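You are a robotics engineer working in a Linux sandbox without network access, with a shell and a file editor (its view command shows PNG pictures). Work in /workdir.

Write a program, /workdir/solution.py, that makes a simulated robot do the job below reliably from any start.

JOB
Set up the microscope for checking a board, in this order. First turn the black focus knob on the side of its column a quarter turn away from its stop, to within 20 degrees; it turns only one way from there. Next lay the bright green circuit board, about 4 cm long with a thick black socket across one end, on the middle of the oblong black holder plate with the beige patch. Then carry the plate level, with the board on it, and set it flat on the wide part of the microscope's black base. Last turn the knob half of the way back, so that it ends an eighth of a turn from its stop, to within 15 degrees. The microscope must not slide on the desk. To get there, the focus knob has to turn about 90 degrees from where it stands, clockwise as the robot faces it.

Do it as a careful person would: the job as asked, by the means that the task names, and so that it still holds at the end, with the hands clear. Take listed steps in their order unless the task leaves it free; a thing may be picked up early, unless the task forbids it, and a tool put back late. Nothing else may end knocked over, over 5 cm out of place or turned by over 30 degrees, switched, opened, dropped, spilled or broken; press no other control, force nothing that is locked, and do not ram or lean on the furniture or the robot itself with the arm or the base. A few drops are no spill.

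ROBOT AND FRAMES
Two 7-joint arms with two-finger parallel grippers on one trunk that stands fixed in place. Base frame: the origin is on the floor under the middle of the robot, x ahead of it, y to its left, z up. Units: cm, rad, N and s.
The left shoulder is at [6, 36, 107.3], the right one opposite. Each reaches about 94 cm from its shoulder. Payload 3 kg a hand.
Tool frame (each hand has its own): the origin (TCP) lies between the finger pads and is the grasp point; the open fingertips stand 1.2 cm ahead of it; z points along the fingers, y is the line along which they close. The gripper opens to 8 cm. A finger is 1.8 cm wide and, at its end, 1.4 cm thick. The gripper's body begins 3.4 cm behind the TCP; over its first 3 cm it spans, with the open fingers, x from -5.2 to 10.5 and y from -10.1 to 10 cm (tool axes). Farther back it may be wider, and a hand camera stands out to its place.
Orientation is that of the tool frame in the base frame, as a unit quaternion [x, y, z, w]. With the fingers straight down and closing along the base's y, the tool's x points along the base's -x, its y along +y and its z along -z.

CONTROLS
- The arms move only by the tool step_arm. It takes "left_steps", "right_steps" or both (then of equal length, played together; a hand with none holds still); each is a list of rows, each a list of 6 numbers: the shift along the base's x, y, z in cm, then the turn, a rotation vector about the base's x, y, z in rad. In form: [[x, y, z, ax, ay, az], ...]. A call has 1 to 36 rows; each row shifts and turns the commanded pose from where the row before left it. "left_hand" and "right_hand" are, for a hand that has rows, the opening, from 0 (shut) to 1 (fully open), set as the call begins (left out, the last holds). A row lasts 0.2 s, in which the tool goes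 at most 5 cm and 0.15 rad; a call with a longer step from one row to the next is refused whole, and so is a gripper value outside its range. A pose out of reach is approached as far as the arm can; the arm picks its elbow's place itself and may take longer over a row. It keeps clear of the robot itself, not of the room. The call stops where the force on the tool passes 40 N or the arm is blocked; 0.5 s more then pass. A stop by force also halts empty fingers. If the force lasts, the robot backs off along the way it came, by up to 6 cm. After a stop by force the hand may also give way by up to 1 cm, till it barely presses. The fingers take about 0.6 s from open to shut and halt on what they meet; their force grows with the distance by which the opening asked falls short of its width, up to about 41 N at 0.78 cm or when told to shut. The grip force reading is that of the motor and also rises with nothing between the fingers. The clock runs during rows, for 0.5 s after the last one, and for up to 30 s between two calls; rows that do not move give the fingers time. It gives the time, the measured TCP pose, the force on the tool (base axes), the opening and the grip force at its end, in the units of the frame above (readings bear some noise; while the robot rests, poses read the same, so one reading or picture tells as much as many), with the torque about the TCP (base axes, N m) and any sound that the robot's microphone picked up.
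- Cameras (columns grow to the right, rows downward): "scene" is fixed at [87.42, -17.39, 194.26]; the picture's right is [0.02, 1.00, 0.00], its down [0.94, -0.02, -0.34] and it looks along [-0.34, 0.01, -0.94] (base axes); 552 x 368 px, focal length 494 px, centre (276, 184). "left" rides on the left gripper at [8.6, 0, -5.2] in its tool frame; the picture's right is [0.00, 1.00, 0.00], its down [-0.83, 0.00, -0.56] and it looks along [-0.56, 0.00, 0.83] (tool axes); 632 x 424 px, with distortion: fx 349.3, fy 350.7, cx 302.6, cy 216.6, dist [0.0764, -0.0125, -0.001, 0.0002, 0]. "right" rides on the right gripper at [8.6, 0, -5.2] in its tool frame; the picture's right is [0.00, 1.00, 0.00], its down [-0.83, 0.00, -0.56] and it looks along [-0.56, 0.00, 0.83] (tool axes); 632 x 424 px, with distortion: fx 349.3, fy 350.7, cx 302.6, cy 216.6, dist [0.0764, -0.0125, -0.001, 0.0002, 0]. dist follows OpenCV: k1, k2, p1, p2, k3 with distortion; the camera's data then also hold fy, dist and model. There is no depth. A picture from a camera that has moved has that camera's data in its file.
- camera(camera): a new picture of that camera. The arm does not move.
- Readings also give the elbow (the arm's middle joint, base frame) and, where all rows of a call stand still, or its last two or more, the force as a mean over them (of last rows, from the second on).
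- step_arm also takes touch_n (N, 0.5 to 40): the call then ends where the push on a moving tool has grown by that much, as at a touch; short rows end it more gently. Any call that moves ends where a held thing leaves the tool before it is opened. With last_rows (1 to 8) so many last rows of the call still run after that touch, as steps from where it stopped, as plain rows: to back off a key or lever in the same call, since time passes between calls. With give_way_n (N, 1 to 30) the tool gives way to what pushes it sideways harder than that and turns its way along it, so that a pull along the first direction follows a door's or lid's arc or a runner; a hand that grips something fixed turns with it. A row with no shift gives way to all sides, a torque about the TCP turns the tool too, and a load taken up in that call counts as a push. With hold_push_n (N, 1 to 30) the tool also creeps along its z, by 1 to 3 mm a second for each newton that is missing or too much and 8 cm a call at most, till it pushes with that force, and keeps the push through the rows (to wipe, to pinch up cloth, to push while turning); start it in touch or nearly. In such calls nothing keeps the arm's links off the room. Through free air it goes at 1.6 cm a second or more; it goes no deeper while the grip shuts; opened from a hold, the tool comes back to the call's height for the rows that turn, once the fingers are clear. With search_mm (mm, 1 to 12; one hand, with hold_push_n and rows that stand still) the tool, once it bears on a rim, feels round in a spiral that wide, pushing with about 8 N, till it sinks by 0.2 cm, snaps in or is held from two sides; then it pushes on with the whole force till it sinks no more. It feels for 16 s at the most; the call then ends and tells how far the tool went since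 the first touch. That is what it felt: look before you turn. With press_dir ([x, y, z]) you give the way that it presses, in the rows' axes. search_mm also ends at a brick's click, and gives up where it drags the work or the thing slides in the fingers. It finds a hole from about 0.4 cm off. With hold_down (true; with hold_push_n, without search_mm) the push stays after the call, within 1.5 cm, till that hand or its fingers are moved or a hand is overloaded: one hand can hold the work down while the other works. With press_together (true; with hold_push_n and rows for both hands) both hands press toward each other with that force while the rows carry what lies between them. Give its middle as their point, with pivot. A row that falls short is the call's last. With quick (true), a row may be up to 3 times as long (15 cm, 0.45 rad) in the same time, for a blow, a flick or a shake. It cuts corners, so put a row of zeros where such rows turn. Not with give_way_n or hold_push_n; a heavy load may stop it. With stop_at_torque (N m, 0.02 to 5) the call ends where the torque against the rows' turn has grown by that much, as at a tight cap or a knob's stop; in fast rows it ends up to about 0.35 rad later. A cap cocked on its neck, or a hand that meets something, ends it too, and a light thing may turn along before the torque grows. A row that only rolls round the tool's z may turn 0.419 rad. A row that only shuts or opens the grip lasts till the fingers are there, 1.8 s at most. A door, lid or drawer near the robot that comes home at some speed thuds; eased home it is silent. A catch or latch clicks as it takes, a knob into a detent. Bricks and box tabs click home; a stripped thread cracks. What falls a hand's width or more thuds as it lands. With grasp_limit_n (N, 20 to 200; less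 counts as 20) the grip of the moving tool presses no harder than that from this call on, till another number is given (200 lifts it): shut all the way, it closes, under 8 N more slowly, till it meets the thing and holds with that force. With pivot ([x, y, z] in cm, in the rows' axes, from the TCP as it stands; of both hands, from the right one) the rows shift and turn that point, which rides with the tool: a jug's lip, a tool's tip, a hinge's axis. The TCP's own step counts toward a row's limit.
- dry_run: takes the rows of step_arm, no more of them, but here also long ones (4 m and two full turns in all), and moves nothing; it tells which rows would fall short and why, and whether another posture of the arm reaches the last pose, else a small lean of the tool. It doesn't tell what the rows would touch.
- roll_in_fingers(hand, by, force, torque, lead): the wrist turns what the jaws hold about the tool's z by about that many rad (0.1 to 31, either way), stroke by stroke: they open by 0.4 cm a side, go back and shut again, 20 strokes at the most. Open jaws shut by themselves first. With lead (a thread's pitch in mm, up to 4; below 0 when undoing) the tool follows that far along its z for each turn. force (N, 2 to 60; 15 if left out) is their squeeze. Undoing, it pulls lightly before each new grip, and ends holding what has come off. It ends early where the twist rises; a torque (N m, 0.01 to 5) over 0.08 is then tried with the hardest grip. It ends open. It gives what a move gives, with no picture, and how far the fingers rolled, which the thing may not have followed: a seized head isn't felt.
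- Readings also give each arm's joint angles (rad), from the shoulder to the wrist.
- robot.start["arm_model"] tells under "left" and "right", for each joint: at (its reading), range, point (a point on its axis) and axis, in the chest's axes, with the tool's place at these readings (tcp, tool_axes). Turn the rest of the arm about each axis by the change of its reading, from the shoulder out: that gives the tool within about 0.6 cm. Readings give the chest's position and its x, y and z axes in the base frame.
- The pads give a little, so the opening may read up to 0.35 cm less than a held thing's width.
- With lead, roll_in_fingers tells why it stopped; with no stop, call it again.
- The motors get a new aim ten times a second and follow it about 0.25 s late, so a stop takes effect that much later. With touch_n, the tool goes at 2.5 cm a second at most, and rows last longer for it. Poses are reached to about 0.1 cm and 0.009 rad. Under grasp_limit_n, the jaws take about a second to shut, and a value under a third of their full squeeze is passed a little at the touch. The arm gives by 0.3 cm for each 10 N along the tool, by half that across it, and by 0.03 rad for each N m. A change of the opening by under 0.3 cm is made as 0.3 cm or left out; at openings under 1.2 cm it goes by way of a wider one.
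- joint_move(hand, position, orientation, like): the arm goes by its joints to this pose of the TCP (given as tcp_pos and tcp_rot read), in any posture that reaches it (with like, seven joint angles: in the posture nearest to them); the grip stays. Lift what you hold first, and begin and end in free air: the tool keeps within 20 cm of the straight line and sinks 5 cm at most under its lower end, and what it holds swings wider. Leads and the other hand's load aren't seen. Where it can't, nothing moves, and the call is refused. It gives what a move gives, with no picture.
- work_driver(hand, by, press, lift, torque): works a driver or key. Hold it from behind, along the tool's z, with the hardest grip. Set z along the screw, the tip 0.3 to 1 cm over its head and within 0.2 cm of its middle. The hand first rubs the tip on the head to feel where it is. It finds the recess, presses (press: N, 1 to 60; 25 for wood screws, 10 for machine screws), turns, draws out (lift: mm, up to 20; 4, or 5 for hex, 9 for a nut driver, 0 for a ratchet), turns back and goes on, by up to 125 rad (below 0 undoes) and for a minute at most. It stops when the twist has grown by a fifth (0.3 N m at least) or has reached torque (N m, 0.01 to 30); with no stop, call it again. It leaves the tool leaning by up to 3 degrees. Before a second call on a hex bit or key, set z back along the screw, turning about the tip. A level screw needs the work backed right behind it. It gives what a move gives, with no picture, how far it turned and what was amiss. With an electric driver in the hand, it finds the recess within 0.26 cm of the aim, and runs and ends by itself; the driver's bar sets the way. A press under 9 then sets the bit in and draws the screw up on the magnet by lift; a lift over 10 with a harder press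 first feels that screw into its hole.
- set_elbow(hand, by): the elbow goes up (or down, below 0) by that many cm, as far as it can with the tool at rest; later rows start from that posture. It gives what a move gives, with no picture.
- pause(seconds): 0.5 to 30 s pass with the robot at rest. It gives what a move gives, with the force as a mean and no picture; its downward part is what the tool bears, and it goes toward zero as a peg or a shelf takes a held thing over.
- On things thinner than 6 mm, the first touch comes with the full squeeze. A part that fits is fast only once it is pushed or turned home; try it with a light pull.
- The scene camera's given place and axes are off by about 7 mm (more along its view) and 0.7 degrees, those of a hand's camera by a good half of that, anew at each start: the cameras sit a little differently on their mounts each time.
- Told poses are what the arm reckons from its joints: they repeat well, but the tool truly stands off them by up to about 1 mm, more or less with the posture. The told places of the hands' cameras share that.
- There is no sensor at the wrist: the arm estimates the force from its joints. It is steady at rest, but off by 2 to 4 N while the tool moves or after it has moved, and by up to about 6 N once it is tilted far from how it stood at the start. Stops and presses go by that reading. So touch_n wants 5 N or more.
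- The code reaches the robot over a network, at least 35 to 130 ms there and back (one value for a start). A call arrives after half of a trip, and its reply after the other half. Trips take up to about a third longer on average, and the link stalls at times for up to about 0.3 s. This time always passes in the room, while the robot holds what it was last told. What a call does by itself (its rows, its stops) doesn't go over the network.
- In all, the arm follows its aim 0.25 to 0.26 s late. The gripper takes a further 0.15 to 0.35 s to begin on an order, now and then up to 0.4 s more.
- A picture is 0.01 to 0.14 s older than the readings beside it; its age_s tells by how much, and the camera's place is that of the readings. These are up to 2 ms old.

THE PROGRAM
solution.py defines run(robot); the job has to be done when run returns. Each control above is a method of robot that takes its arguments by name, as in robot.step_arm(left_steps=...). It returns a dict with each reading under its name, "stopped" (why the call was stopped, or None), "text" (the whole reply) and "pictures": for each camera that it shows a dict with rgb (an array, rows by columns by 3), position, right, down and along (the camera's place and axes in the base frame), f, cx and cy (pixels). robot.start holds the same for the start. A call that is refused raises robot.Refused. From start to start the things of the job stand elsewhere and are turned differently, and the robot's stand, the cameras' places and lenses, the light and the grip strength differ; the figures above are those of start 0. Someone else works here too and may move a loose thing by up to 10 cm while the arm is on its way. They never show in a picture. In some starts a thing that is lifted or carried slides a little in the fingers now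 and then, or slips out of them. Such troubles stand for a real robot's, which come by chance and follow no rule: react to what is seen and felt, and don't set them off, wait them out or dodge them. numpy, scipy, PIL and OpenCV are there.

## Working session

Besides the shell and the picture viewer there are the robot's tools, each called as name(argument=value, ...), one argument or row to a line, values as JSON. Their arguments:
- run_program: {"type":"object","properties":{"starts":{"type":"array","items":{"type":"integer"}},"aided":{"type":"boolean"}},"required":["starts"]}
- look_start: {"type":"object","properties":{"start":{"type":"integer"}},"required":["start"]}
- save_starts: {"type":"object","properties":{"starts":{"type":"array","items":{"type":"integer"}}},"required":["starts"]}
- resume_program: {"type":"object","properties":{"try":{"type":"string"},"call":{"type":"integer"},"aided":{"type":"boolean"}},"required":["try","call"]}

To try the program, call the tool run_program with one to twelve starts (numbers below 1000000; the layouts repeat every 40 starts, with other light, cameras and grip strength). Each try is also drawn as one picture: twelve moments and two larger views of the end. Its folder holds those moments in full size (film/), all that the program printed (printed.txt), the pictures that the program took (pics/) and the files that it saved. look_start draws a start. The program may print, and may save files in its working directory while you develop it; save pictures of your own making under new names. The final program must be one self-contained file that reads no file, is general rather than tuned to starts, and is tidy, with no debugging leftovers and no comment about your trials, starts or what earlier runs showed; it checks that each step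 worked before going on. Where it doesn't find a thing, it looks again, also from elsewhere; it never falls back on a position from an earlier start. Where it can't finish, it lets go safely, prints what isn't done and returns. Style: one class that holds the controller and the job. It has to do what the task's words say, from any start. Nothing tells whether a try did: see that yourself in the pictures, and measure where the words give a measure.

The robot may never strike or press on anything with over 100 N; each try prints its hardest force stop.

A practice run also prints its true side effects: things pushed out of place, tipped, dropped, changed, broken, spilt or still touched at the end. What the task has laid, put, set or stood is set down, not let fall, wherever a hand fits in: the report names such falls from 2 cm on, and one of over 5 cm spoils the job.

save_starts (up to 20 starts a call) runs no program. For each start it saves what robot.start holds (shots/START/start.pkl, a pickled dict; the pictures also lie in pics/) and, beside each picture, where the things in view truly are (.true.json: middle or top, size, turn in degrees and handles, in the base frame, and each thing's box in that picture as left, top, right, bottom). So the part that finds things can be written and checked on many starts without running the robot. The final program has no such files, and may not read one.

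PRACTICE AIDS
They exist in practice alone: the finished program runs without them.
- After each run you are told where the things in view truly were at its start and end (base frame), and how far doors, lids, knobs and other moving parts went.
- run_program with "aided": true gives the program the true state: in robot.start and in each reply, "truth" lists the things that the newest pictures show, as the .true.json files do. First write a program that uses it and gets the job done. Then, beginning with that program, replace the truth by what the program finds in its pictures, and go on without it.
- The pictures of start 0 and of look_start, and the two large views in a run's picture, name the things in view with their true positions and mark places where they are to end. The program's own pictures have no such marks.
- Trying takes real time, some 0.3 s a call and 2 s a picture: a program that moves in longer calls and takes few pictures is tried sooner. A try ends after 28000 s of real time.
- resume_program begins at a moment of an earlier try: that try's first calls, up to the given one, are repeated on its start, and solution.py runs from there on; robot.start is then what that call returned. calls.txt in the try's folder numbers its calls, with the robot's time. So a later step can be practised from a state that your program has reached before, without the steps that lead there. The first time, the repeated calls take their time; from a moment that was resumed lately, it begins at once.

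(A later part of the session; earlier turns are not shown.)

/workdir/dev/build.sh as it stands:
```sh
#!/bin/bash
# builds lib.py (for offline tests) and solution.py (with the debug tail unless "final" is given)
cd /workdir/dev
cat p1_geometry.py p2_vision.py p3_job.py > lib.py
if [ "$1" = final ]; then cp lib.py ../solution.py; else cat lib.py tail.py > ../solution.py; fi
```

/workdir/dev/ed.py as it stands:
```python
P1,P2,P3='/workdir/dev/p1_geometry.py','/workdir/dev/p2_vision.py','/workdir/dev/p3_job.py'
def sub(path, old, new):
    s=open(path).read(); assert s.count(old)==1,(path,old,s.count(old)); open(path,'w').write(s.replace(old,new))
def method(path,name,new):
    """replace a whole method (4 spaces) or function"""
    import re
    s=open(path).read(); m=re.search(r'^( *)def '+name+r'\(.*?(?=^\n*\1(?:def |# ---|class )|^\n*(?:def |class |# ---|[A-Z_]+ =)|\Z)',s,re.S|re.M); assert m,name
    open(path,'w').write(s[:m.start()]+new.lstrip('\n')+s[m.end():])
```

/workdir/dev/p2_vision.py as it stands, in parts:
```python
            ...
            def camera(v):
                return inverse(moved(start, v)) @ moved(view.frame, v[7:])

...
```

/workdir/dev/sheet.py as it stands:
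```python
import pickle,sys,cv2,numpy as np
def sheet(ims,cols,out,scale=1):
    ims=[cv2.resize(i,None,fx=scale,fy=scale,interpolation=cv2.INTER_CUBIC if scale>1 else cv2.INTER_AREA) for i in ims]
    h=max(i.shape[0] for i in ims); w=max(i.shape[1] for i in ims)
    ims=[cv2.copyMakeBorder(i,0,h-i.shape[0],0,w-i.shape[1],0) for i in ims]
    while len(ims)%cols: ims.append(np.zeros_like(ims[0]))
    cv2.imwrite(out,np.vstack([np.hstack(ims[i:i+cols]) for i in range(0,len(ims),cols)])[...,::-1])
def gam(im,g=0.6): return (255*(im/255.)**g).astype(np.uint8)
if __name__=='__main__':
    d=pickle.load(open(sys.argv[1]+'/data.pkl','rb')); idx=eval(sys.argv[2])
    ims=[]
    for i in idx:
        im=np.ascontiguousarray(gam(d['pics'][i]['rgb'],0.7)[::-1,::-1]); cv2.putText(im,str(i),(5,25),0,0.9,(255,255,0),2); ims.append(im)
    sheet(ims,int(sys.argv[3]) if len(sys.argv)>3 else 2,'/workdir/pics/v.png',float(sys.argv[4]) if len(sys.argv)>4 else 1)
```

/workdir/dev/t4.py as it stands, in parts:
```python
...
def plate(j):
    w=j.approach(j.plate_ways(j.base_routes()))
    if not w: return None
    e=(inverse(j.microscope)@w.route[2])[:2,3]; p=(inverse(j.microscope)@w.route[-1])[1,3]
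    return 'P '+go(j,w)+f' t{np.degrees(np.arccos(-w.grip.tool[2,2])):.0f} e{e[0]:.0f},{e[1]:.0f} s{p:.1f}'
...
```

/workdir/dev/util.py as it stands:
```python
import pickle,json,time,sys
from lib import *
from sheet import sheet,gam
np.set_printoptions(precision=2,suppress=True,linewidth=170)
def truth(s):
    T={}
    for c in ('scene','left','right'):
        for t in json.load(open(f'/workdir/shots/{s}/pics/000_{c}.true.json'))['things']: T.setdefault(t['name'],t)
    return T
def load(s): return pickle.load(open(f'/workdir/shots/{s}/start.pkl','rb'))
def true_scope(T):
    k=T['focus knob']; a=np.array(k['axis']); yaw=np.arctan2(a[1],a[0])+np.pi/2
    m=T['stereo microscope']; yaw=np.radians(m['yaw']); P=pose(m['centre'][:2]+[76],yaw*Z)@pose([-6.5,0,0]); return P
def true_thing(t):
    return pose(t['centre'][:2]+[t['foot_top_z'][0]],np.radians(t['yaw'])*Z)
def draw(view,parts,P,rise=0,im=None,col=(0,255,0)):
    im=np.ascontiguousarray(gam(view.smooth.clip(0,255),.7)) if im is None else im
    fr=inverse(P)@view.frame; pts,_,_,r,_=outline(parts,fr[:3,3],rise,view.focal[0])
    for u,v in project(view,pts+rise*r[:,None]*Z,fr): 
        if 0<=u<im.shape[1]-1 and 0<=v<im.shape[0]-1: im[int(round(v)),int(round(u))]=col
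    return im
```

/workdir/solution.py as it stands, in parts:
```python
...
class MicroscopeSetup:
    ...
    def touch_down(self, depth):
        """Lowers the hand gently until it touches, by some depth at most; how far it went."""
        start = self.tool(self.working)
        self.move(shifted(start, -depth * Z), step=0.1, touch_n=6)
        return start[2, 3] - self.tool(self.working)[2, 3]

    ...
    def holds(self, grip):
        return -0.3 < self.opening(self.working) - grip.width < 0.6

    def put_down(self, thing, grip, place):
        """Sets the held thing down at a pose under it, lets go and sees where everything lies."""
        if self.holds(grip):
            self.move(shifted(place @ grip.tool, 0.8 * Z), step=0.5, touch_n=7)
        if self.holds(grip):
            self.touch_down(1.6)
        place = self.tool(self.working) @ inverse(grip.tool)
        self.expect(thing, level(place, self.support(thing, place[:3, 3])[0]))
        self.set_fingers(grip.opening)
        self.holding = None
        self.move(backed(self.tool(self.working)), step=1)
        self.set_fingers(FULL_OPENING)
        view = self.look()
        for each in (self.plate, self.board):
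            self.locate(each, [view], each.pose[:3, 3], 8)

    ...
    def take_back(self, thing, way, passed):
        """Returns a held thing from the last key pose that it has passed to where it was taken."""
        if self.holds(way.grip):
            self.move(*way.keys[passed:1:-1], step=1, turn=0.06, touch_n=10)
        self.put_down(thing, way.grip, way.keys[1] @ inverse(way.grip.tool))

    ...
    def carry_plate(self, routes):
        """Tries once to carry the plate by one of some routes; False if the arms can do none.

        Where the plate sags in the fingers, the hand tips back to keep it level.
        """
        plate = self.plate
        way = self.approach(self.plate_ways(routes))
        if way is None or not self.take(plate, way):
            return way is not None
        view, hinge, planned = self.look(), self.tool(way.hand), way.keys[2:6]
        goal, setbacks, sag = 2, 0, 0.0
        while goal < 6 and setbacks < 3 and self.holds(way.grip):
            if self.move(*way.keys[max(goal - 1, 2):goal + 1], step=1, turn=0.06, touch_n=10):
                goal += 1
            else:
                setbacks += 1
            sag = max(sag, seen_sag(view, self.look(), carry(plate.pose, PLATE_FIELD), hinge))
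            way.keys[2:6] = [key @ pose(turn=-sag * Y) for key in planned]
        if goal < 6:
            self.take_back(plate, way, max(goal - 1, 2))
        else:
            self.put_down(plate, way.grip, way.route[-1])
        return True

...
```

```bash
cd /workdir/dev && cat > e3.py <<'EOF'
from ed import *
sub(P3,'''        if self.holds(grip):
            self.touch_down(1.6)
        place =''','''        if self.holds(grip):
            self.touch_down(1.6)
        if not self.holds(grip):
            print(f"The {thing.name} has slipped out of the fingers.")
        place =''')
sub(P3,'''        if goal < 6:
            self.take_back(''','''        if sag > 0.03 and self.holds(way.grip):
            print(f"The {plate.name} has slid by about {np.degrees(sag):.0f} degrees in the fingers.")
        if goal < 6:
            self.take_back(''')
EOF
python e3.py && ./build.sh final && awk 'length>104 {print FILENAME": "FNR": "length}' ../solution.py; wc ../solution.py; python -c "
import ast;ast.parse(open('/workdir/solution.py').read())"; grep -n "#" ../solution.py | grep -v -- "-----" | cut -c1-150; grep -n "open(\|truth\|pickle" ../solution.py
```

```text
 1548  9489 80133 ../solution.py
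21:USUAL_DESK_HEIGHT = 76.0        # a first guess; pictures and touch correct it
22:TIP = 1.2                       # from the TCP to the fingertips
23:PAD = 0.85                      # half of a finger's width
25:HOVER = 10.0                    # how far back along its fingers a hand looks before it grips
26:REACH = 80.5                    # from a shoulder to the point 20.7 behind the TCP
27:LEANING = 0.08                  # a thing tilted by more than this leans on something
28:EDGE_ON = 0.2                   # the sag at which the hand's camera loses a held plate's top
29:TALLEST = 36.0                  # what the desk is taken to carry until it has been surveyed
31:# The microscope's frame: on the desk under the column, x toward the eyepieces, the knob toward -y.
35:RISE_PER_DEGREE = 1 / 60        # the knob and the head climb the column as the knob turns
36:PLATE_SPOT = 10.0               # x of the plate's middle on the wide part of the base
38:# The plate's frame: under its middle, x toward the beige patch.
41:PLATE_MIDDLE = np.array([0.0, 0.2, PLATE_SIZE[2]])      # of the free top, beside the raised edge
42:PLATE_FIELD = np.array(list(product([-2.5, 2.5], [-2.2, 2.2], [0.83, 1.05])))     # round the board
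44:# The board's frame: under its middle, x toward the socket.
198:# Spheres (x, y, z, radius) that cover the hand, its camera and the wrist, in the tool's frame.
371:# Colours to be found on and round a thing: colour, height, weight and spots in the thing's frame.
398:# Edges of a dark finger pad: start, end and the way out of the pad, y counted from its inner face.
496:    scores /= 1000      # to break ties
758:        self.shunned = []           # postures that an arm could not get to
759:        self.working = None         # the hand that is away from its rest
760:        self.holding = None         # what it holds
```

run_program(
  starts=[1000,1001,1002,1003,1004,1005,1006,1007,1008,1009],
  aided=false,
)

```text
start 1000: the program ran to its end; ended at 326 s after 214 calls; force stops 0; side effects: none; picture: runs/015_start1000/film.png
truly, at the start (base frame, cm): focus knob middle [68.6, -49.6, 96.0], turned to -0.0 degrees (shut 0.0, open 300.0); green test board middle [76.5, 21.2, 76.3], turned 62.0 degrees; board holder top [55.8, -6.4, 76.8], turned 77.0 degrees; black board holder middle [56.2, -6.5, 76.5], turned 77.0 degrees; stereo microscope middle [64.8, -42.9, 92.6], turned 87.0 degrees; microscope light key middle [64.5, -49.4, 109.4], slid to -0.0 (shut 0.0, open 0.2); microscope head middle [64.3, -41.1, 97.2], slid to -0.0 (shut 0.0, open 5.0)
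truly, at the end (base frame, cm): focus knob middle [68.6, -49.6, 96.8], turned to 45.0 degrees (shut 0.0, open 300.0); green test board middle [64.1, -39.1, 78.8], turned -93.0 degrees; board holder top [63.7, -38.8, 78.4], turned -3.0 degrees; black board holder middle [63.7, -39.2, 78.1], turned -3.0 degrees; stereo microscope middle [64.8, -42.9, 92.6], turned 87.0 degrees; microscope light key middle [64.5, -49.4, 109.4], slid to -0.0 (shut 0.0, open 0.2); microscope head middle [64.3, -41.1, 97.9], slid to 0.75 (shut 0.0, open 5.0)
truly, parts that move: focus knob turns from 0 (shut) to 300 (open) degrees: -0 at the start, -0 to 89.6 on the way, 45 at the end; microscope light key slides from 0 (shut) to 2 (open) mm: -0 at the start, -0 to -0 on the way, -0 at the end; microscope head slides from 0 (shut) to 50 (open) mm: -0 at the start, -0 to 14.9 on the way, 7.5 at the end; alcohol pump dish slides from 0 (shut) to 6 (open) mm: -0 at the start, -0 to -0 on the way, -0 at the end; fifth organiser lid turns from 0 (shut) to 120 (open) degrees: -0 at the start, -0 to -0 on the way, -0 at the end; fourth organiser lid turns from 0 (shut) to 120 (open) degrees: -0 at the start, -0 to -0 on the way, -0 at the end; third organiser lid turns from 0 (shut) to 120 (open) degrees: -0 at the start, -0 to -0 on the way, -0 at the end; second organiser lid turns from 0 (shut) to 120 (open) degrees: -0 at the start, -0 to -0 on the way, -0 at the end
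The microscope is set up.

start 1001: the program ran to its end; ended at 244 s after 147 calls; force stops 0; side effects: none; picture: runs/015_start1001/film.png
truly, at the start (base frame, cm): focus knob middle [80.9, -17.4, 96.0], turned to -0.0 degrees (shut 0.0, open 300.0); green test board middle [68.8, 26.5, 76.3], turned -159.0 degrees; board holder top [66.2, 14.6, 76.8], turned 149.0 degrees; black board holder middle [66.4, 14.9, 76.5], turned 149.0 degrees; stereo microscope middle [74.4, -21.5, 92.6], turned -180.0 degrees; microscope light key middle [80.9, -21.5, 109.4], slid to -0.0 (shut 0.0, open 0.2); microscope head middle [72.7, -22.1, 97.2], slid to -0.0 (shut 0.0, open 5.0)
truly, at the end (base frame, cm): focus knob middle [80.9, -17.4, 96.8], turned to 44.7 degrees (shut 0.0, open 300.0); green test board middle [70.7, -20.0, 78.8], turned 88.0 degrees; board holder top [70.5, -20.3, 78.4], turned 89.0 degrees; black board holder middle [70.9, -20.3, 78.1], turned 89.0 degrees; stereo microscope middle [74.4, -21.5, 92.6], turned -180.0 degrees
truly, parts that move: focus knob turns from 0 (shut) to 300 (open) degrees: -0 at the start, -0 to 90 on the way, 44.7 at the end; microscope light key slides from 0 (shut) to 2 (open) mm: -0 at the start, -0 to -0 on the way, -0 at the end; microscope head slides from 0 (shut) to 50 (open) mm: -0 at the start, -0 to 15 on the way, 7.4 at the end; alcohol pump dish slides from 0 (shut) to 6 (open) mm: -0 at the start, -0 to -0 on the way, -0 at the end; second organiser lid turns from 0 (shut) to 120 (open) degrees: -0 at the start, -0 to -0 on the way, -0 at the end; third organiser lid turns from 0 (shut) to 120 (open) degrees: -0 at the start, -0 to -0 on the way, -0 at the end; first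 organiser lid turns from 0 (shut) to 120 (open) degrees: -0 at the start, -0 to -0 on the way, -0 at the end; fourth organiser lid turns from 0 (shut) to 120 (open) degrees: -0 at the start, -0 to -0 on the way, -0 at the end
The microscope is set up.

start 1002: the program ran to its end; ended at 284 s after 173 calls; force stops 0; side effects: none; picture: runs/015_start1002/film.png
truly, at the start (base frame, cm): focus knob middle [91.6, -15.9, 96.0], turned to -0.0 degrees (shut 0.0, open 300.0); green test board middle [44.6, 14.6, 76.3], turned 109.0 degrees; board holder top [77.6, -1.6, 76.8], turned -146.0 degrees; black board holder middle [77.4, -1.3, 76.5], turned -146.0 degrees; stereo microscope middle [88.9, -23.1, 92.6], turned -143.0 degrees; microscope light key middle [94.1, -19.2, 109.4], slid to -0.0 (shut 0.0, open 0.2); microscope head middle [87.9, -24.6, 97.2], slid to -0.0 (shut 0.0, open 5.0)
truly, at the end (base frame, cm): focus knob middle [91.6, -15.9, 96.8], turned to 46.0 degrees (shut 0.0, open 300.0); green test board middle [85.8, -25.2, 78.8], turned 124.0 degrees; board holder top [85.6, -25.1, 78.4], turned 127.0 degrees; black board holder middle [85.9, -24.8, 78.1], turned 127.0 degrees; stereo microscope middle [88.9, -23.1, 92.6], turned -143.0 degrees
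truly, parts that move: focus knob turns from 0 (shut) to 300 (open) degrees: -0 at the start, -0 to 91 on the way, 46 at the end; microscope light key slides from 0 (shut) to 2 (open) mm: -0 at the start, -0 to -0 on the way, -0 at the end; microscope head slides from 0 (shut) to 50 (open) mm: -0 at the start, -0 to 15.2 on the way, 7.7 at the end; alcohol pump dish slides from 0 (shut) to 6 (open) mm: -0 at the start, -0 to -0 on the way, -0 at the end; first organiser lid turns from 0 (shut) to 120 (open) degrees: -0 at the start, -0 to -0 on the way, -0 at the end; second organiser lid turns from 0 (shut) to 120 (open) degrees: -0 at the start, -0 to -0 on the way, -0 at the end; third organiser lid turns from 0 (shut) to 120 (open) degrees: -0 at the start, -0 to -0 on the way, -0 at the end; fifth organiser lid turns from 0 (shut) to 120 (open) degrees: -0 at the start, -0 to -0 on the way, -0 at the end
The holder plate has slipped out of the fingers.
The microscope is set up.

start 1003: the program ran to its end; ended at 218 s after 129 calls; force stops 0; side effects: none; picture: runs/015_start1003/film.png
truly, at the start (base frame, cm): focus knob middle [73.6, -16.2, 96.0], turned to -0.0 degrees (shut 0.0, open 300.0); green test board middle [60.5, 23.7, 76.3], turned 177.0 degrees; board holder top [71.4, 15.0, 76.8], turned 130.0 degrees; black board holder middle [71.7, 15.3, 76.5], turned 130.0 degrees; stereo microscope middle [66.4, -18.7, 92.6], turned 167.0 degrees; microscope light key middle [72.7, -20.1, 109.4], slid to -0.0 (shut 0.0, open 0.2); microscope head middle [64.5, -18.9, 97.2], slid to -0.0 (shut 0.0, open 5.0)
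truly, at the end (base frame, cm): focus knob middle [73.6, -16.2, 96.7], turned to 44.1 degrees (shut 0.0, open 300.0); green test board middle [63.1, -17.1, 78.8], turned 75.0 degrees; board holder top [62.8, -17.2, 78.4], turned 77.0 degrees; black board holder middle [63.2, -17.3, 78.1], turned 77.0 degrees; stereo microscope middle [66.4, -18.7, 92.6], turned 167.0 degrees
truly, parts that move: focus knob turns from 0 (shut) to 300 (open) degrees: -0 at the start, -0 to 89.5 on the way, 44.1 at the end; microscope light key slides from 0 (shut) to 2 (open) mm: -0 at the start, -0 to -0 on the way, -0 at the end; microscope head slides from 0 (shut) to 50 (open) mm: -0 at the start, -0 to 14.9 on the way, 7.3 at the end; first organiser lid turns from 0 (shut) to 120 (open) degrees: -0 at the start, -0 to -0 on the way, -0 at the end; second organiser lid turns from 0 (shut) to 120 (open) degrees: -0 at the start, -0 to -0 on the way, -0 at the end
The microscope is set up.

start 1004: the program ran to its end; ended at 204 s after 124 calls; force stops 0; side effects: none; picture: runs/015_start1004/film.png
truly, at the start (base frame, cm): focus knob middle [57.1, 42.3, 96.0], turned to -0.0 degrees (shut 0.0, open 300.0); green test board middle [16.6, 64.5, 76.3], turned 74.0 degrees; board holder top [30.3, 57.3, 76.8], turned 161.0 degrees; black board holder middle [30.5, 57.6, 76.5], turned 161.0 degrees; stereo microscope middle [54.7, 35.0, 92.6], turned -140.0 degrees; microscope light key middle [59.7, 39.2, 109.4], slid to -0.0 (shut 0.0, open 0.2); microscope head middle [53.8, 33.5, 97.2], slid to -0.0 (shut 0.0, open 5.0)
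truly, at the end (base frame, cm): focus knob middle [57.1, 42.3, 96.7], turned to 42.8 degrees (shut 0.0, open 300.0); green test board middle [51.9, 34.1, 78.8], turned -155.0 degrees; board holder top [52.0, 34.1, 78.4], turned -64.0 degrees; black board holder middle [51.6, 33.9, 78.1], turned -64.0 degrees; stereo microscope middle [54.7, 35.0, 92.6], turned -140.0 degrees; microscope light key middle [59.7, 39.2, 109.4], slid to -0.0 (shut 0.0, open 0.2); microscope head middle [53.8, 33.5, 97.9], slid to 0.71 (shut 0.0, open 5.0)
truly, parts that move: focus knob turns from 0 (shut) to 300 (open) degrees: -0 at the start, -0 to 89 on the way, 42.8 at the end; microscope light key slides from 0 (shut) to 2 (open) mm: -0 at the start, -0 to -0 on the way, -0 at the end; microscope head slides from 0 (shut) to 50 (open) mm: -0 at the start, -0 to 14.8 on the way, 7.1 at the end; alcohol pump dish slides from 0 (shut) to 6 (open) mm: -0 at the start, -0 to -0 on the way, -0 at the end
The holder plate has slid by about 6 degrees in the fingers.
The microscope is set up.

start 1005: the program ran to its end; ended at 273 s after 178 calls; force stops 0; side effects: none; picture: runs/015_start1005/film.png
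truly, at the start (base frame, cm): focus knob middle [59.7, -24.6, 96.0], turned to -0.0 degrees (shut 0.0, open 300.0); green test board middle [59.7, 46.3, 76.3], turned -48.0 degrees; board holder top [69.4, 12.3, 76.8], turned -52.0 degrees; black board holder middle [69.1, 12.1, 76.5], turned -52.0 degrees; stereo microscope middle [66.1, -20.4, 92.6], turned 1.0 degrees; microscope light key middle [59.6, -20.5, 109.4], slid to -0.0 (shut 0.0, open 0.2); microscope head middle [67.8, -19.8, 97.2], slid to -0.0 (shut 0.0, open 5.0)
truly, at the end (base frame, cm): focus knob middle [59.7, -24.6, 96.7], turned to 43.4 degrees (shut 0.0, open 300.0); green test board middle [69.7, -18.7, 78.8], turned -90.0 degrees; board holder top [69.9, -18.3, 78.4], turned -89.0 degrees; black board holder middle [69.5, -18.3, 78.1], turned -89.0 degrees; stereo microscope middle [66.1, -20.4, 92.6], turned 1.0 degrees; microscope light key middle [59.6, -20.5, 109.4], slid to -0.0 (shut 0.0, open 0.2)
truly, parts that move: focus knob turns from 0 (shut) to 300 (open) degrees: -0 at the start, -0 to 89.3 on the way, 43.4 at the end; microscope light key slides from 0 (shut) to 2 (open) mm: -0 at the start, -0 to -0 on the way, -0 at the end; microscope head slides from 0 (shut) to 50 (open) mm: -0 at the start, -0 to 14.9 on the way, 7.2 at the end; alcohol pump dish slides from 0 (shut) to 6 (open) mm: -0 at the start, -0 to -0 on the way, -0 at the end; fifth organiser lid turns from 0 (shut) to 120 (open) degrees: -0 at the start, -0 to -0 on the way, -0 at the end; fourth organiser lid turns from 0 (shut) to 120 (open) degrees: -0 at the start, -0 to -0 on the way, -0 at the end
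The holder plate has slid by about 11 degrees in the fingers.
The microscope is set up.

start 1006: the program ran to its end; ended at 223 s after 124 calls; force stops 0; side effects: none; picture: runs/015_start1006/film.png
truly, at the start (base frame, cm): focus knob middle [55.9, -17.4, 96.0], turned to -0.0 degrees (shut 0.0, open 300.0); green test board middle [35.4, 23.4, 76.3], turned -156.0 degrees; board holder top [42.8, 0.4, 76.8], turned 179.0 degrees; black board holder middle [42.8, 0.8, 76.5], turned 179.0 degrees; stereo microscope middle [49.4, -21.5, 92.6], turned -180.0 degrees; microscope light key middle [55.9, -21.5, 109.4], slid to -0.0 (shut 0.0, open 0.2); microscope head middle [47.7, -22.1, 97.2], slid to -0.0 (shut 0.0, open 5.0); alcohol pump dish middle [63.5, 29.5, 83.8], slid to -0.0 (shut 0.0, open 0.6)
truly, at the end (base frame, cm): focus knob middle [55.9, -17.4, 96.8], turned to 44.6 degrees (shut 0.0, open 300.0); green test board middle [46.1, -20.9, 78.8], turned -92.0 degrees; board holder top [46.3, -20.7, 78.4], turned -91.0 degrees; black board holder middle [45.9, -20.7, 78.1], turned -91.0 degrees; stereo microscope middle [49.4, -21.5, 92.6], turned -180.0 degrees; microscope light key middle [55.9, -21.5, 109.4], slid to -0.0 (shut 0.0, open 0.2); microscope head middle [47.7, -22.1, 97.9], slid to 0.74 (shut 0.0, open 5.0)
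truly, parts that move: focus knob turns from 0 (shut) to 300 (open) degrees: -0 at the start, -0 to 89.9 on the way, 44.6 at the end; microscope light key slides from 0 (shut) to 2 (open) mm: -0 at the start, -0 to -0 on the way, -0 at the end; microscope head slides from 0 (shut) to 50 (open) mm: -0 at the start, -0 to 15 on the way, 7.4 at the end; alcohol pump dish slides from 0 (shut) to 6 (open) mm: -0 at the start, -0 to -0 on the way, -0 at the end; first organiser lid turns from 0 (shut) to 120 (open) degrees: -0 at the start, -0 to -0 on the way, -0 at the end; second organiser lid turns from 0 (shut) to 120 (open) degrees: -0 at the start, -0 to -0 on the way, -0 at the end; third organiser lid turns from 0 (shut) to 120 (open) degrees: -0 at the start, -0 to -0 on the way, -0 at the end
The microscope is set up.

start 1007: the program ran to its end; ended at 246 s after 142 calls; force stops 0; side effects: none; picture: runs/015_start1007/film.png
truly, at the start (base frame, cm): focus knob middle [54.1, 31.8, 96.0], turned to -0.0 degrees (shut 0.0, open 300.0); green test board middle [26.5, 73.5, 76.3], turned -57.0 degrees; board holder top [37.4, 61.6, 76.8], turned 78.0 degrees; black board holder middle [37.8, 61.5, 76.5], turned 78.0 degrees; stereo microscope middle [52.9, 39.4, 92.6], turned 67.0 degrees; microscope light key middle [50.4, 33.4, 109.4], slid to -0.0 (shut 0.0, open 0.2); microscope head middle [53.1, 41.2, 97.2], slid to -0.0 (shut 0.0, open 5.0)
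truly, at the end (base frame, cm): focus knob middle [54.1, 31.8, 96.8], turned to 44.8 degrees (shut 0.0, open 300.0); green test board middle [52.1, 42.7, 78.8], turned -39.0 degrees; board holder top [51.9, 42.5, 78.4], turned 142.0 degrees; black board holder middle [52.1, 42.9, 78.1], turned 142.0 degrees; stereo microscope middle [52.9, 39.4, 92.6], turned 67.0 degrees; microscope light key middle [50.4, 33.4, 109.4], slid to -0.0 (shut 0.0, open 0.2); microscope head middle [53.1, 41.2, 97.9], slid to 0.75 (shut 0.0, open 5.0)
truly, parts that move: focus knob turns from 0 (shut) to 300 (open) degrees: -0 at the start, -0 to 89.5 on the way, 44.8 at the end; microscope light key slides from 0 (shut) to 2 (open) mm: -0 at the start, -0 to -0 on the way, -0 at the end; microscope head slides from 0 (shut) to 50 (open) mm: -0 at the start, -0 to 14.9 on the way, 7.5 at the end; heating plate knob turns from 0 (shut) to 90 (open) degrees: 0 at the start, 0 to 0 on the way, 0 at the end; alcohol pump dish slides from 0 (shut) to 6 (open) mm: -0 at the start, -0 to -0 on the way, -0 at the end; third organiser lid turns from 0 (shut) to 120 (open) degrees: -0 at the start, -0 to -0 on the way, -0 at the end; fourth organiser lid turns from 0 (shut) to 120 (open) degrees: -0 at the start, -0 to -0 on the way, -0 at the end; fifth organiser lid turns from 0 (shut) to 120 (open) degrees: -0 at the start, -0 to -0 on the way, -0 at the end
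The microscope is set up.

start 1008: the program ran to its end; ended at 208 s after 121 calls; force stops 0; side effects: none; picture: runs/015_start1008/film.png
truly, at the start (base frame, cm): focus knob middle [58.5, 34.4, 96.0], turned to -0.0 degrees (shut 0.0, open 300.0); green test board middle [37.5, 75.7, 76.3], turned 2.0 degrees; board holder top [37.6, 59.3, 76.8], turned 70.0 degrees; black board holder middle [38.0, 59.2, 76.5], turned 70.0 degrees; stereo microscope middle [58.8, 42.0, 92.6], turned 55.0 degrees; microscope light key middle [55.1, 36.7, 109.4], slid to -0.0 (shut 0.0, open 0.2); microscope head middle [59.4, 43.8, 97.2], slid to -0.0 (shut 0.0, open 5.0)
truly, at the end (base frame, cm): focus knob middle [58.5, 34.4, 96.7], turned to 43.8 degrees (shut 0.0, open 300.0); green test board middle [58.7, 45.7, 78.8], turned 53.0 degrees; board holder top [58.6, 45.6, 78.4], turned 145.0 degrees; black board holder middle [58.8, 45.9, 78.1], turned 145.0 degrees; stereo microscope middle [58.8, 42.0, 92.6], turned 55.0 degrees; microscope light key middle [55.1, 36.7, 109.4], slid to -0.0 (shut 0.0, open 0.2); microscope head middle [59.4, 43.8, 97.9], slid to 0.73 (shut 0.0, open 5.0)
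truly, parts that move: focus knob turns from 0 (shut) to 300 (open) degrees: -0 at the start, -0 to 88.5 on the way, 43.8 at the end; microscope light key slides from 0 (shut) to 2 (open) mm: -0 at the start, -0 to -0 on the way, -0 at the end; microscope head slides from 0 (shut) to 50 (open) mm: -0 at the start, -0 to 14.8 on the way, 7.3 at the end; heating plate knob turns from 0 (shut) to 90 (open) degrees: 0 at the start, 0 to 0 on the way, 0 at the end; first organiser lid turns from 0 (shut) to 120 (open) degrees: -0 at the start, -0 to -0 on the way, -0 at the end; second organiser lid turns from 0 (shut) to 120 (open) degrees: -0 at the start, -0 to -0 on the way, -0 at the end
The microscope is set up.

start 1009: the program ran to its end; ended at 180 s after 111 calls; force stops 0; side effects: none; picture: runs/015_start1009/film.png
truly, at the start (base frame, cm): focus knob middle [65.0, -24.0, 96.0], turned to -0.0 degrees (shut 0.0, open 300.0); green test board middle [73.3, 40.0, 76.3], turned 67.0 degrees; board holder top [68.2, 17.1, 76.8], turned 101.0 degrees; black board holder middle [68.6, 17.1, 76.5], turned 101.0 degrees; stereo microscope middle [72.3, -21.7, 92.6], turned -15.0 degrees; microscope light key middle [66.0, -20.1, 109.4], slid to -0.0 (shut 0.0, open 0.2); microscope head middle [74.1, -21.6, 97.2], slid to -0.0 (shut 0.0, open 5.0)
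truly, at the end (base frame, cm): focus knob middle [65.0, -24.0, 97.5], turned to 88.6 degrees (shut 0.0, open 300.0); green test board middle [82.3, -5.0, 77.1], turned -104.0 degrees; board holder top [76.0, -3.0, 76.8], turned -26.0 degrees; black board holder middle [75.8, -3.4, 76.5], turned -26.0 degrees; stereo microscope middle [72.3, -21.7, 92.6], turned -15.0 degrees; microscope head middle [74.1, -21.6, 98.6], slid to 1.48 (shut 0.0, open 5.0); microscope light key middle [66.0, -20.1, 109.4], slid to -0.0 (shut 0.0, open 0.2); beige pocket book middle [94.1, -5.4, 76.5], turned 91.0 degrees; black rubber pad middle [96.4, 6.7, 76.0], turned 90.0 degrees; stereo microscope cord middle [74.6, -32.2, 77.6]; blue phone battery middle [92.5, 23.2, 76.2], turned 94.0 degrees; green rubber blower middle [105.2, -1.4, 80.5], turned 93.0 degrees; white card box middle [105.8, 1.2, 79.4], turned 88.0 degrees; dark suction cup middle [105.5, 6.9, 79.4], turned 110.0 degrees; dark foam liner middle [105.8, 1.2, 76.9], turned 88.0 degrees; blue screen cloth middle [91.9, 32.2, 76.3], its own corners [[95.8, 28.2, 76.3], [95.8, 36.0, 76.3], [88.0, 36.2, 76.3], [88.0, 28.4, 76.3]], 100% lying open
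truly, parts that move: focus knob turns from 0 (shut) to 300 (open) degrees: -0 at the start, -0 to 88.8 on the way, 88.6 at the end; microscope light key slides from 0 (shut) to 2 (open) mm: -0 at the start, -0 to -0 on the way, -0 at the end; microscope head slides from 0 (shut) to 50 (open) mm: -0 at the start, -0 to 14.8 on the way, 14.8 at the end; alcohol pump dish slides from 0 (shut) to 6 (open) mm: -0 at the start, -0 to -0 on the way, -0 at the end; fifth organiser lid turns from 0 (shut) to 120 (open) degrees: -0 at the start, -0 to -0 on the way, -0 at the end; fourth organiser lid turns from 0 (shut) to 120 (open) degrees: -0 at the start, -0 to -0 on the way, -0 at the end; third organiser lid turns from 0 (shut) to 120 (open) degrees: -0 at the start, -0 to -0 on the way, -0 at the end; first organiser lid turns from 0 (shut) to 120 (open) degrees: -0 at the start, -0 to -0 on the way, -0 at the end
The holder plate has slipped out of the fingers.
Not done, as no grip takes the board to the plate and the plate to the base: put the board on the plate and the plate on the base; turn the knob half of the way back; take the hands clear
```

View /workdir/runs/015_start1009/film.png

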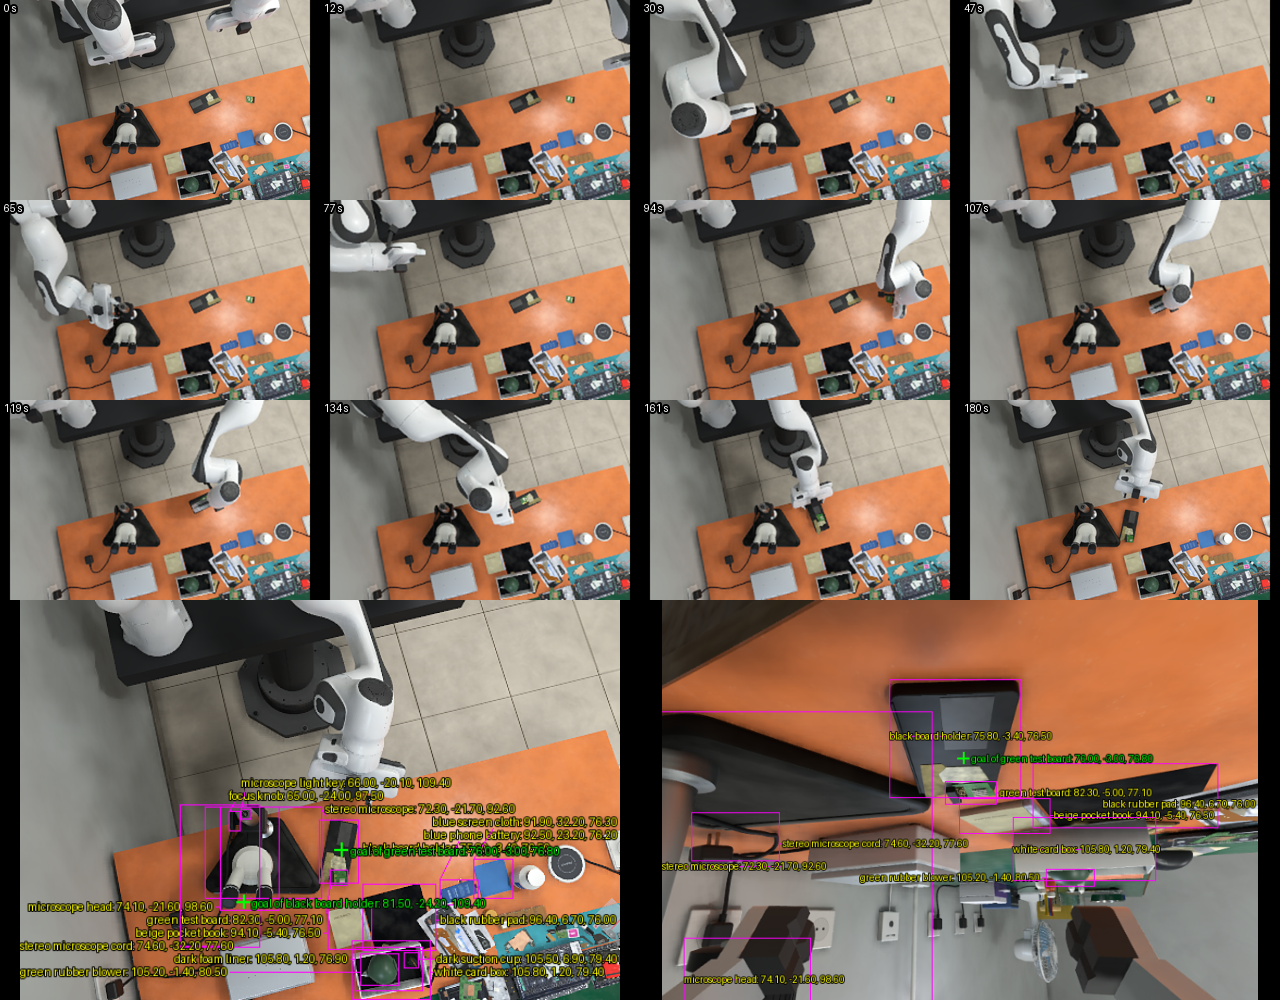

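```bash
cd /workdir/runs/015_start1009 && tail -32 calls.txt | tr '\n' ';'; ls pics | grep png | tr '\n' ' '
```

```text
80 134.3 s joint_move;81 135.8 s joint_move;82 137.4 s step_arm;83 138.2 s step_arm;84 139.2 s pause;85 139.3 s camera;86 141.1 s step_arm;87 142.1 s pause;88 142.2 s camera;89 144.1 s step_arm;90 146.8 s step_arm;91 147.6 s step_arm;92 149.4 s step_arm;93 150.4 s pause;94 150.5 s camera;95 153.1 s step_arm;96 154.1 s pause;97 154.2 s camera;98 160.8 s step_arm;99 161.8 s pause;100 161.9 s camera;101 165.2 s step_arm;102 166.2 s pause;103 166.3 s camera;104 171.3 s step_arm;105 172.4 s pause;106 172.4 s camera;107 174.6 s step_arm;108 177.2 s step_arm;109 178.7 s step_arm;110 179.8 s pause;111 179.8 s camera;000_left.png 000_right.png 000_scene.png 008_left.png 012_left.png 018_left.png 021_left.png 029_right.png 032_right.png 043_right.png 054_right.png 068_left.png 071_left.png 081_left.png 091_left.png 105_right.png 109_right.png 116_right.png 119_right.png 123_right.png 126_right.png 130_right.png 135_right.png 
```

```bash
cd /workdir/dev && python - <<'EOF'
from util import *
import cv2
ims=[]
for n in (116,119,123,126,130,135):
    im=cv2.imread(f'/workdir/runs/015_start1009/pics/{n}_right.png')[:,:,::-1].copy()
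    import json; j=json.load(open(f'/workdir/runs/015_start1009/pics/{n}_right.json')); print(n,np.round(j['position'],1),np.round(j['along'],2))
    ims.append(gam(im,.7))
sheet(ims,2,'/workdir/pics/v.png')
EOF
```

```text
116 [72.   0.7 78.6] [-0.16  0.85 -0.5 ]
119 [71.6  1.2 81.7] [-0.15  0.85 -0.51]
123 [56.4  0.1 80.8] [ 0.9   0.08 -0.42]
126 [60.8  3.2 80. ] [ 0.85 -0.42 -0.33]
130 [61.1  3.5 80.1] [ 0.84 -0.44 -0.32]
135 [55.8  6.2 88. ] [ 0.84 -0.44 -0.33]
```

View /workdir/pics/v.png

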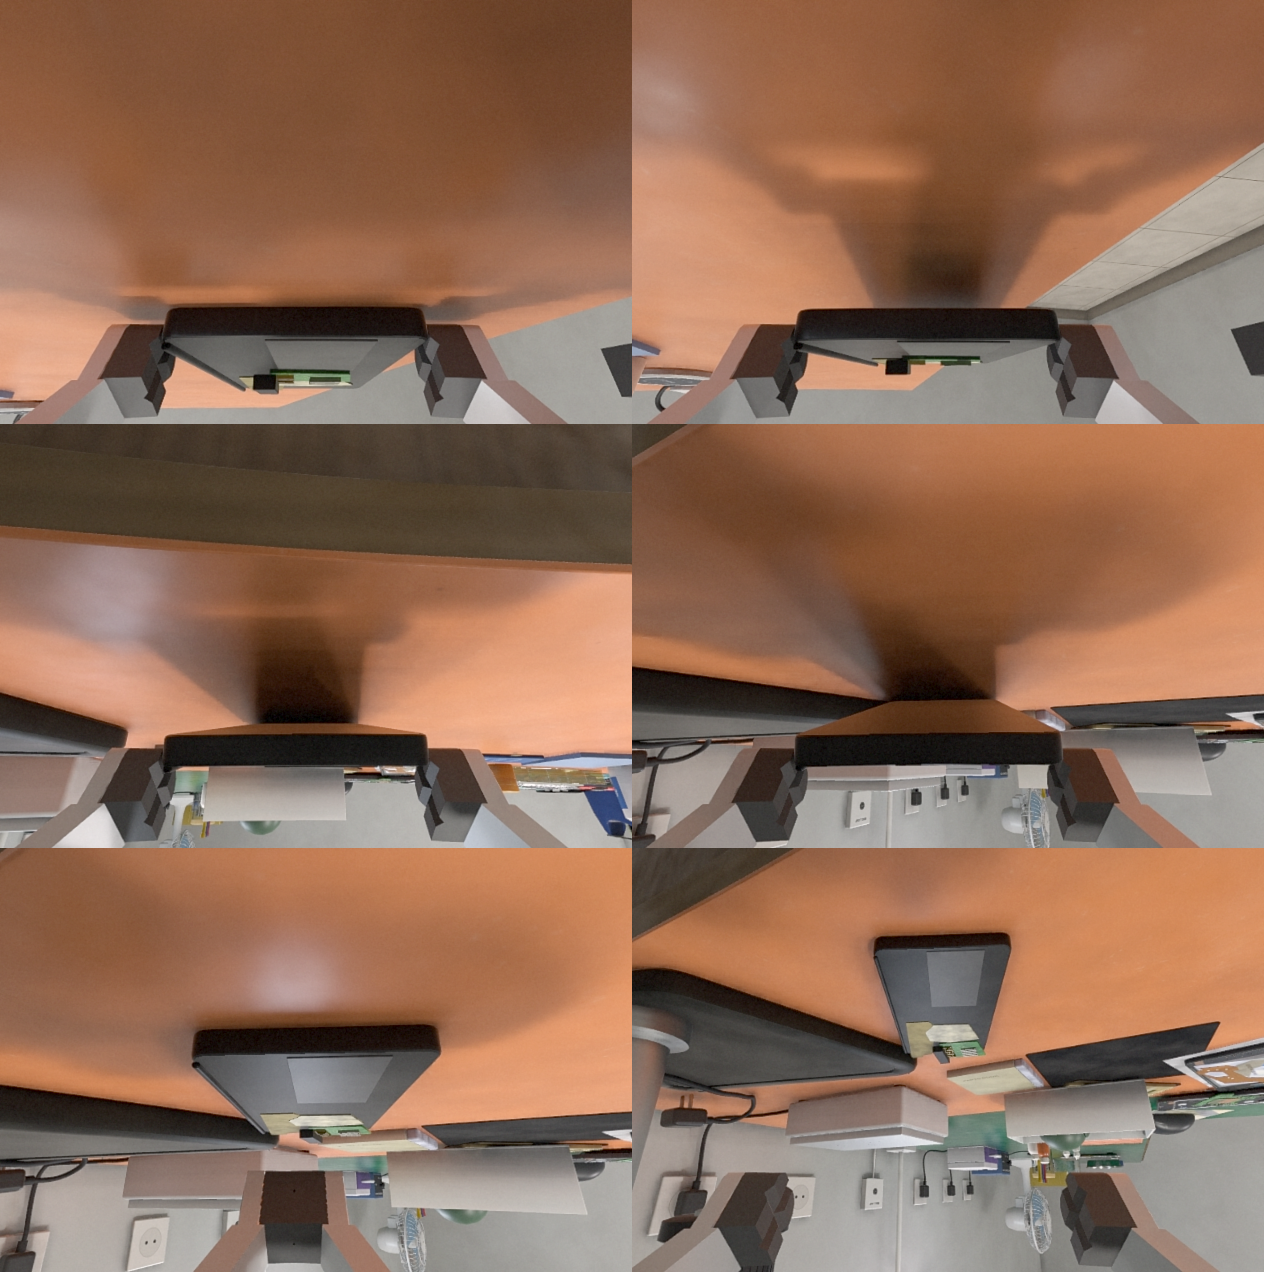

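```bash
cd /workdir && cp solution.py dev/final_015.py && cat > solution.py <<'EOF'
import numpy as np
def run(robot):
    def show(tag):
        r=robot.camera(camera='right'); T=r['truth']; T=T['things'] if isinstance(T,dict) else T
        print(tag,[(t['name'][:5],t['centre'],t.get('tilt'),t.get('foot_top_z')) for t in T if t['name'] in('black board holder','green test board')])
    print(robot.start.get('time'))
    for k in range(8):
        r=robot.pause(seconds=1.5); show(f"{r['time']:.1f} {r['right_grip_width']} {r['right_grasp_force']} {r['right_tcp_pos']}")
EOF
```

```text
(no output)
```

resume_program(
  try="015_start1009",
  call=96,
  aided=true,
)

```text
start 1009: the program ran to its end; ended at 171 s after 16 calls; force stops 0; side effects: board holder is still touched; test board doesn't lie flat; board holder doesn't lie flat; picture: runs/016_start1009/film.png
truly, at the start (base frame, cm): focus knob middle [65.0, -24.0, 96.0], turned to -0.0 degrees (shut 0.0, open 300.0); green test board middle [73.3, 40.0, 76.3], turned 67.0 degrees; board holder top [68.2, 17.1, 76.8], turned 101.0 degrees; black board holder middle [68.6, 17.1, 76.5], turned 101.0 degrees; stereo microscope middle [72.3, -21.7, 92.6], turned -15.0 degrees; microscope light key middle [66.0, -20.1, 109.4], slid to -0.0 (shut 0.0, open 0.2); microscope head middle [74.1, -21.6, 97.2], slid to -0.0 (shut 0.0, open 5.0)
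truly, at the end (base frame, cm): focus knob middle [65.0, -24.0, 97.5], turned to 88.7 degrees (shut 0.0, open 300.0); green test board middle [68.2, 17.5, 78.8], turned 9.0 degrees; board holder top [68.1, 17.4, 78.4], turned 100.0 degrees; black board holder middle [68.5, 17.4, 78.1], turned 100.0 degrees; stereo microscope middle [72.3, -21.7, 92.6], turned -15.0 degrees; blue phone battery middle [92.5, 23.2, 76.2], turned 94.0 degrees; black rubber pad middle [96.4, 6.7, 76.0], turned 90.0 degrees; beige pocket book middle [94.1, -5.4, 76.5], turned 91.0 degrees; blue screen cloth middle [91.9, 32.2, 76.3], its own corners [[95.8, 28.2, 76.3], [95.8, 36.0, 76.3], [88.0, 36.2, 76.3], [88.0, 28.4, 76.3]], 100% lying open; white plastic sleeve middle [102.8, 18.4, 76.0], its own corners [[97.1, 11.0, 76.1], [112.0, 16.8, 76.0], [108.6, 25.7, 76.0], [93.7, 20.0, 76.0]], 100% lying open; rosin pot lid middle [100.1, 28.4, 78.7], turned 90.0 degrees; amber rosin pot middle [100.1, 28.4, 77.1], turned 90.0 degrees; white-battery phone frame middle [104.1, 18.8, 76.3], turned 19.0 degrees; dark suction cup middle [105.5, 6.9, 79.4], turned 110.0 degrees; small plastic sleeve middle [103.3, 25.3, 76.0], its own corners [[99.1, 22.4, 76.0], [108.4, 24.7, 76.0], [107.6, 28.2, 76.0], [98.2, 25.9, 76.0]], 100% lying open; alcohol pump pot middle [93.5, 39.5, 79.4], turned 90.0 degrees
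truly, parts that move: focus knob turns from 0 (shut) to 300 (open) degrees: -0 at the start, -0 to 88.8 on the way, 88.7 at the end; microscope light key slides from 0 (shut) to 2 (open) mm: -0 at the start, -0 to -0 on the way, -0 at the end; microscope head slides from 0 (shut) to 50 (open) mm: -0 at the start, -0 to 14.8 on the way, 14.8 at the end; alcohol pump dish slides from 0 (shut) to 6 (open) mm: -0 at the start, -0 to -0 on the way, -0 at the end; fifth organiser lid turns from 0 (shut) to 120 (open) degrees: -0 at the start, -0 to -0 on the way, -0 at the end; fourth organiser lid turns from 0 (shut) to 120 (open) degrees: -0 at the start, -0 to -0 on the way, -0 at the end; third organiser lid turns from 0 (shut) to 120 (open) degrees: -0 at the start, -0 to -0 on the way, -0 at the end
154.1
156.2 7.14 44.0 [69.66, 11.01, 80.75] [('green', [68.2, 17.5, 78.8], 14, [78.0, 79.6]), ('black', [68.5, 17.4, 78.1], 13, [76.0, 80.3])]
158.3 7.14 44.1 [69.66, 11.01, 80.75] [('green', [68.2, 17.5, 78.8], 14, [78.0, 79.6]), ('black', [68.5, 17.4, 78.1], 13, [76.0, 80.3])]
160.4 7.14 44.0 [69.66, 11.01, 80.75] [('green', [68.2, 17.5, 78.8], 14, [78.0, 79.6]), ('black', [68.5, 17.4, 78.1], 13, [76.0, 80.3])]
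162.5 7.14 44.4 [69.65, 11.01, 80.75] [('green', [68.2, 17.5, 78.8], 14, [78.0, 79.6]), ('black', [68.5, 17.4, 78.1], 13, [76.0, 80.3])]
164.6 7.14 43.4 [69.65, 11.01, 80.75] [('green', [68.2, 17.5, 78.8], 14, [78.0, 79.6]), ('black', [68.5, 17.4, 78.1], 13, [76.0, 80.3])]
166.7 7.14 44.1 [69.65, 11.01, 80.75] [('green', [68.2, 17.5, 78.8], 14, [78.0, 79.6]), ('black', [68.5, 17.4, 78.1], 13, [76.0, 80.3])]
168.8 7.14 44.0 [69.65, 11.01, 80.75] [('green', [68.2, 17.5, 78.8], 14, [78.0, 79.6]), ('black', [68.5, 17.4, 78.1], 13, [76.0, 80.3])]
170.9 7.14 43.9 [69.66, 11.01, 80.75] [('green', [68.2, 17.5, 78.8], 14, [78.0, 79.6]), ('black', [68.5, 17.4, 78.1], 13, [76.0, 80.3])]
```

```bash
cd /workdir && cat > solution.py <<'EOF'
import numpy as np
def run(robot):
    def show(r0):
        r=robot.camera(camera='right'); T=r['truth']; T=T['things'] if isinstance(T,dict) else T
        print(f"{r0['time']:.1f} {r0['right_grip_width']} {r0['right_grasp_force']} {r0['right_tcp_pos']}",[(t['centre'],t.get('tilt'),t.get('foot_top_z')) for t in T if t['name'] in('black board holder',)])
    show(robot.pause(seconds=0.5))
    show(robot.step_arm(right_steps=[[0,0,0.8,0,0,0]]*4))
    for k in range(7): show(robot.pause(seconds=0.5))
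    show(robot.pause(seconds=5))
EOF
```

```text
(no output)
```

resume_program(
  try="015_start1009",
  call=94,
  aided=true,
)

```text
start 1009: the program ran to its end; ended at 166 s after 20 calls; force stops 0; side effects: board holder is still touched; test board doesn't lie flat; board holder doesn't lie flat; picture: runs/017_start1009/film.png
truly, at the start (base frame, cm): focus knob middle [65.0, -24.0, 96.0], turned to -0.0 degrees (shut 0.0, open 300.0); green test board middle [73.3, 40.0, 76.3], turned 67.0 degrees; board holder top [68.2, 17.1, 76.8], turned 101.0 degrees; black board holder middle [68.6, 17.1, 76.5], turned 101.0 degrees; stereo microscope middle [72.3, -21.7, 92.6], turned -15.0 degrees; microscope light key middle [66.0, -20.1, 109.4], slid to -0.0 (shut 0.0, open 0.2); microscope head middle [74.1, -21.6, 97.2], slid to -0.0 (shut 0.0, open 5.0)
truly, at the end (base frame, cm): focus knob middle [65.0, -24.0, 97.5], turned to 88.7 degrees (shut 0.0, open 300.0); green test board middle [68.4, 17.0, 78.9], turned 9.0 degrees; board holder top [68.4, 16.9, 78.5], turned 101.0 degrees; black board holder middle [68.8, 17.0, 78.2], turned 101.0 degrees; stereo microscope middle [72.3, -21.7, 92.6], turned -15.0 degrees; blue phone battery middle [92.5, 23.2, 76.2], turned 94.0 degrees; black rubber pad middle [96.4, 6.7, 76.0], turned 90.0 degrees; beige pocket book middle [94.1, -5.4, 76.5], turned 91.0 degrees; blue screen cloth middle [91.9, 32.2, 76.3], its own corners [[95.8, 28.2, 76.3], [95.8, 36.0, 76.3], [88.0, 36.2, 76.3], [88.0, 28.4, 76.3]], 100% lying open; white plastic sleeve middle [102.8, 18.4, 76.0], its own corners [[97.1, 11.0, 76.1], [112.0, 16.8, 76.0], [108.6, 25.7, 76.0], [93.7, 20.0, 76.0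]], 100% lying open; rosin pot lid middle [100.1, 28.4, 78.7], turned 90.0 degrees; amber rosin pot middle [100.1, 28.4, 77.1], turned 90.0 degrees; white-battery phone frame middle [104.1, 18.8, 76.3], turned 19.0 degrees; dark suction cup middle [105.5, 6.9, 79.4], turned 110.0 degrees; small plastic sleeve middle [103.3, 25.3, 76.0], its own corners [[99.1, 22.4, 76.0], [108.4, 24.7, 76.0], [107.6, 28.2, 76.0], [98.2, 25.9, 76.0]], 100% lying open; green rubber blower middle [105.2, -1.4, 80.5], turned 93.0 degrees
truly, parts that move: focus knob turns from 0 (shut) to 300 (open) degrees: -0 at the start, -0 to 88.8 on the way, 88.7 at the end; microscope light key slides from 0 (shut) to 2 (open) mm: -0 at the start, -0 to -0 on the way, -0 at the end; microscope head slides from 0 (shut) to 50 (open) mm: -0 at the start, -0 to 14.8 on the way, 14.8 at the end; alcohol pump dish slides from 0 (shut) to 6 (open) mm: -0 at the start, -0 to -0 on the way, -0 at the end; fifth organiser lid turns from 0 (shut) to 120 (open) degrees: -0 at the start, -0 to -0 on the way, -0 at the end; fourth organiser lid turns from 0 (shut) to 120 (open) degrees: -0 at the start, -0 to -0 on the way, -0 at the end; third organiser lid turns from 0 (shut) to 120 (open) degrees: -0 at the start, -0 to -0 on the way, -0 at the end
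151.5 7.14 44.0 [69.97, 10.56, 77.62] [([68.6, 17.1, 76.5], 0, [76.0, 77.0])]
152.9 7.14 43.5 [69.93, 10.55, 80.76] [([68.6, 17.1, 79.5], 1, [78.8, 80.2])]
154.1 7.14 43.6 [69.96, 10.56, 80.81] [([68.7, 17.1, 79.3], 3, [78.3, 80.2])]
155.2 7.14 44.4 [69.94, 10.56, 80.82] [([68.7, 17.1, 79.1], 5, [77.9, 80.3])]
156.3 7.14 44.1 [69.94, 10.56, 80.81] [([68.7, 17.1, 78.7], 8, [77.2, 80.3])]
157.4 7.14 44.2 [69.94, 10.56, 80.83] [([68.8, 17.0, 78.2], 13, [76.0, 80.4])]
158.5 7.14 44.2 [69.94, 10.55, 80.83] [([68.8, 17.0, 78.2], 13, [76.0, 80.4])]
159.6 7.14 43.5 [69.94, 10.55, 80.83] [([68.8, 17.0, 78.2], 13, [76.0, 80.4])]
160.7 7.14 44.3 [69.94, 10.55, 80.83] [([68.8, 17.0, 78.2], 13, [76.0, 80.4])]
166.3 7.14 44.6 [69.94, 10.55, 80.84] [([68.8, 17.0, 78.2], 13, [76.0, 80.4])]
```

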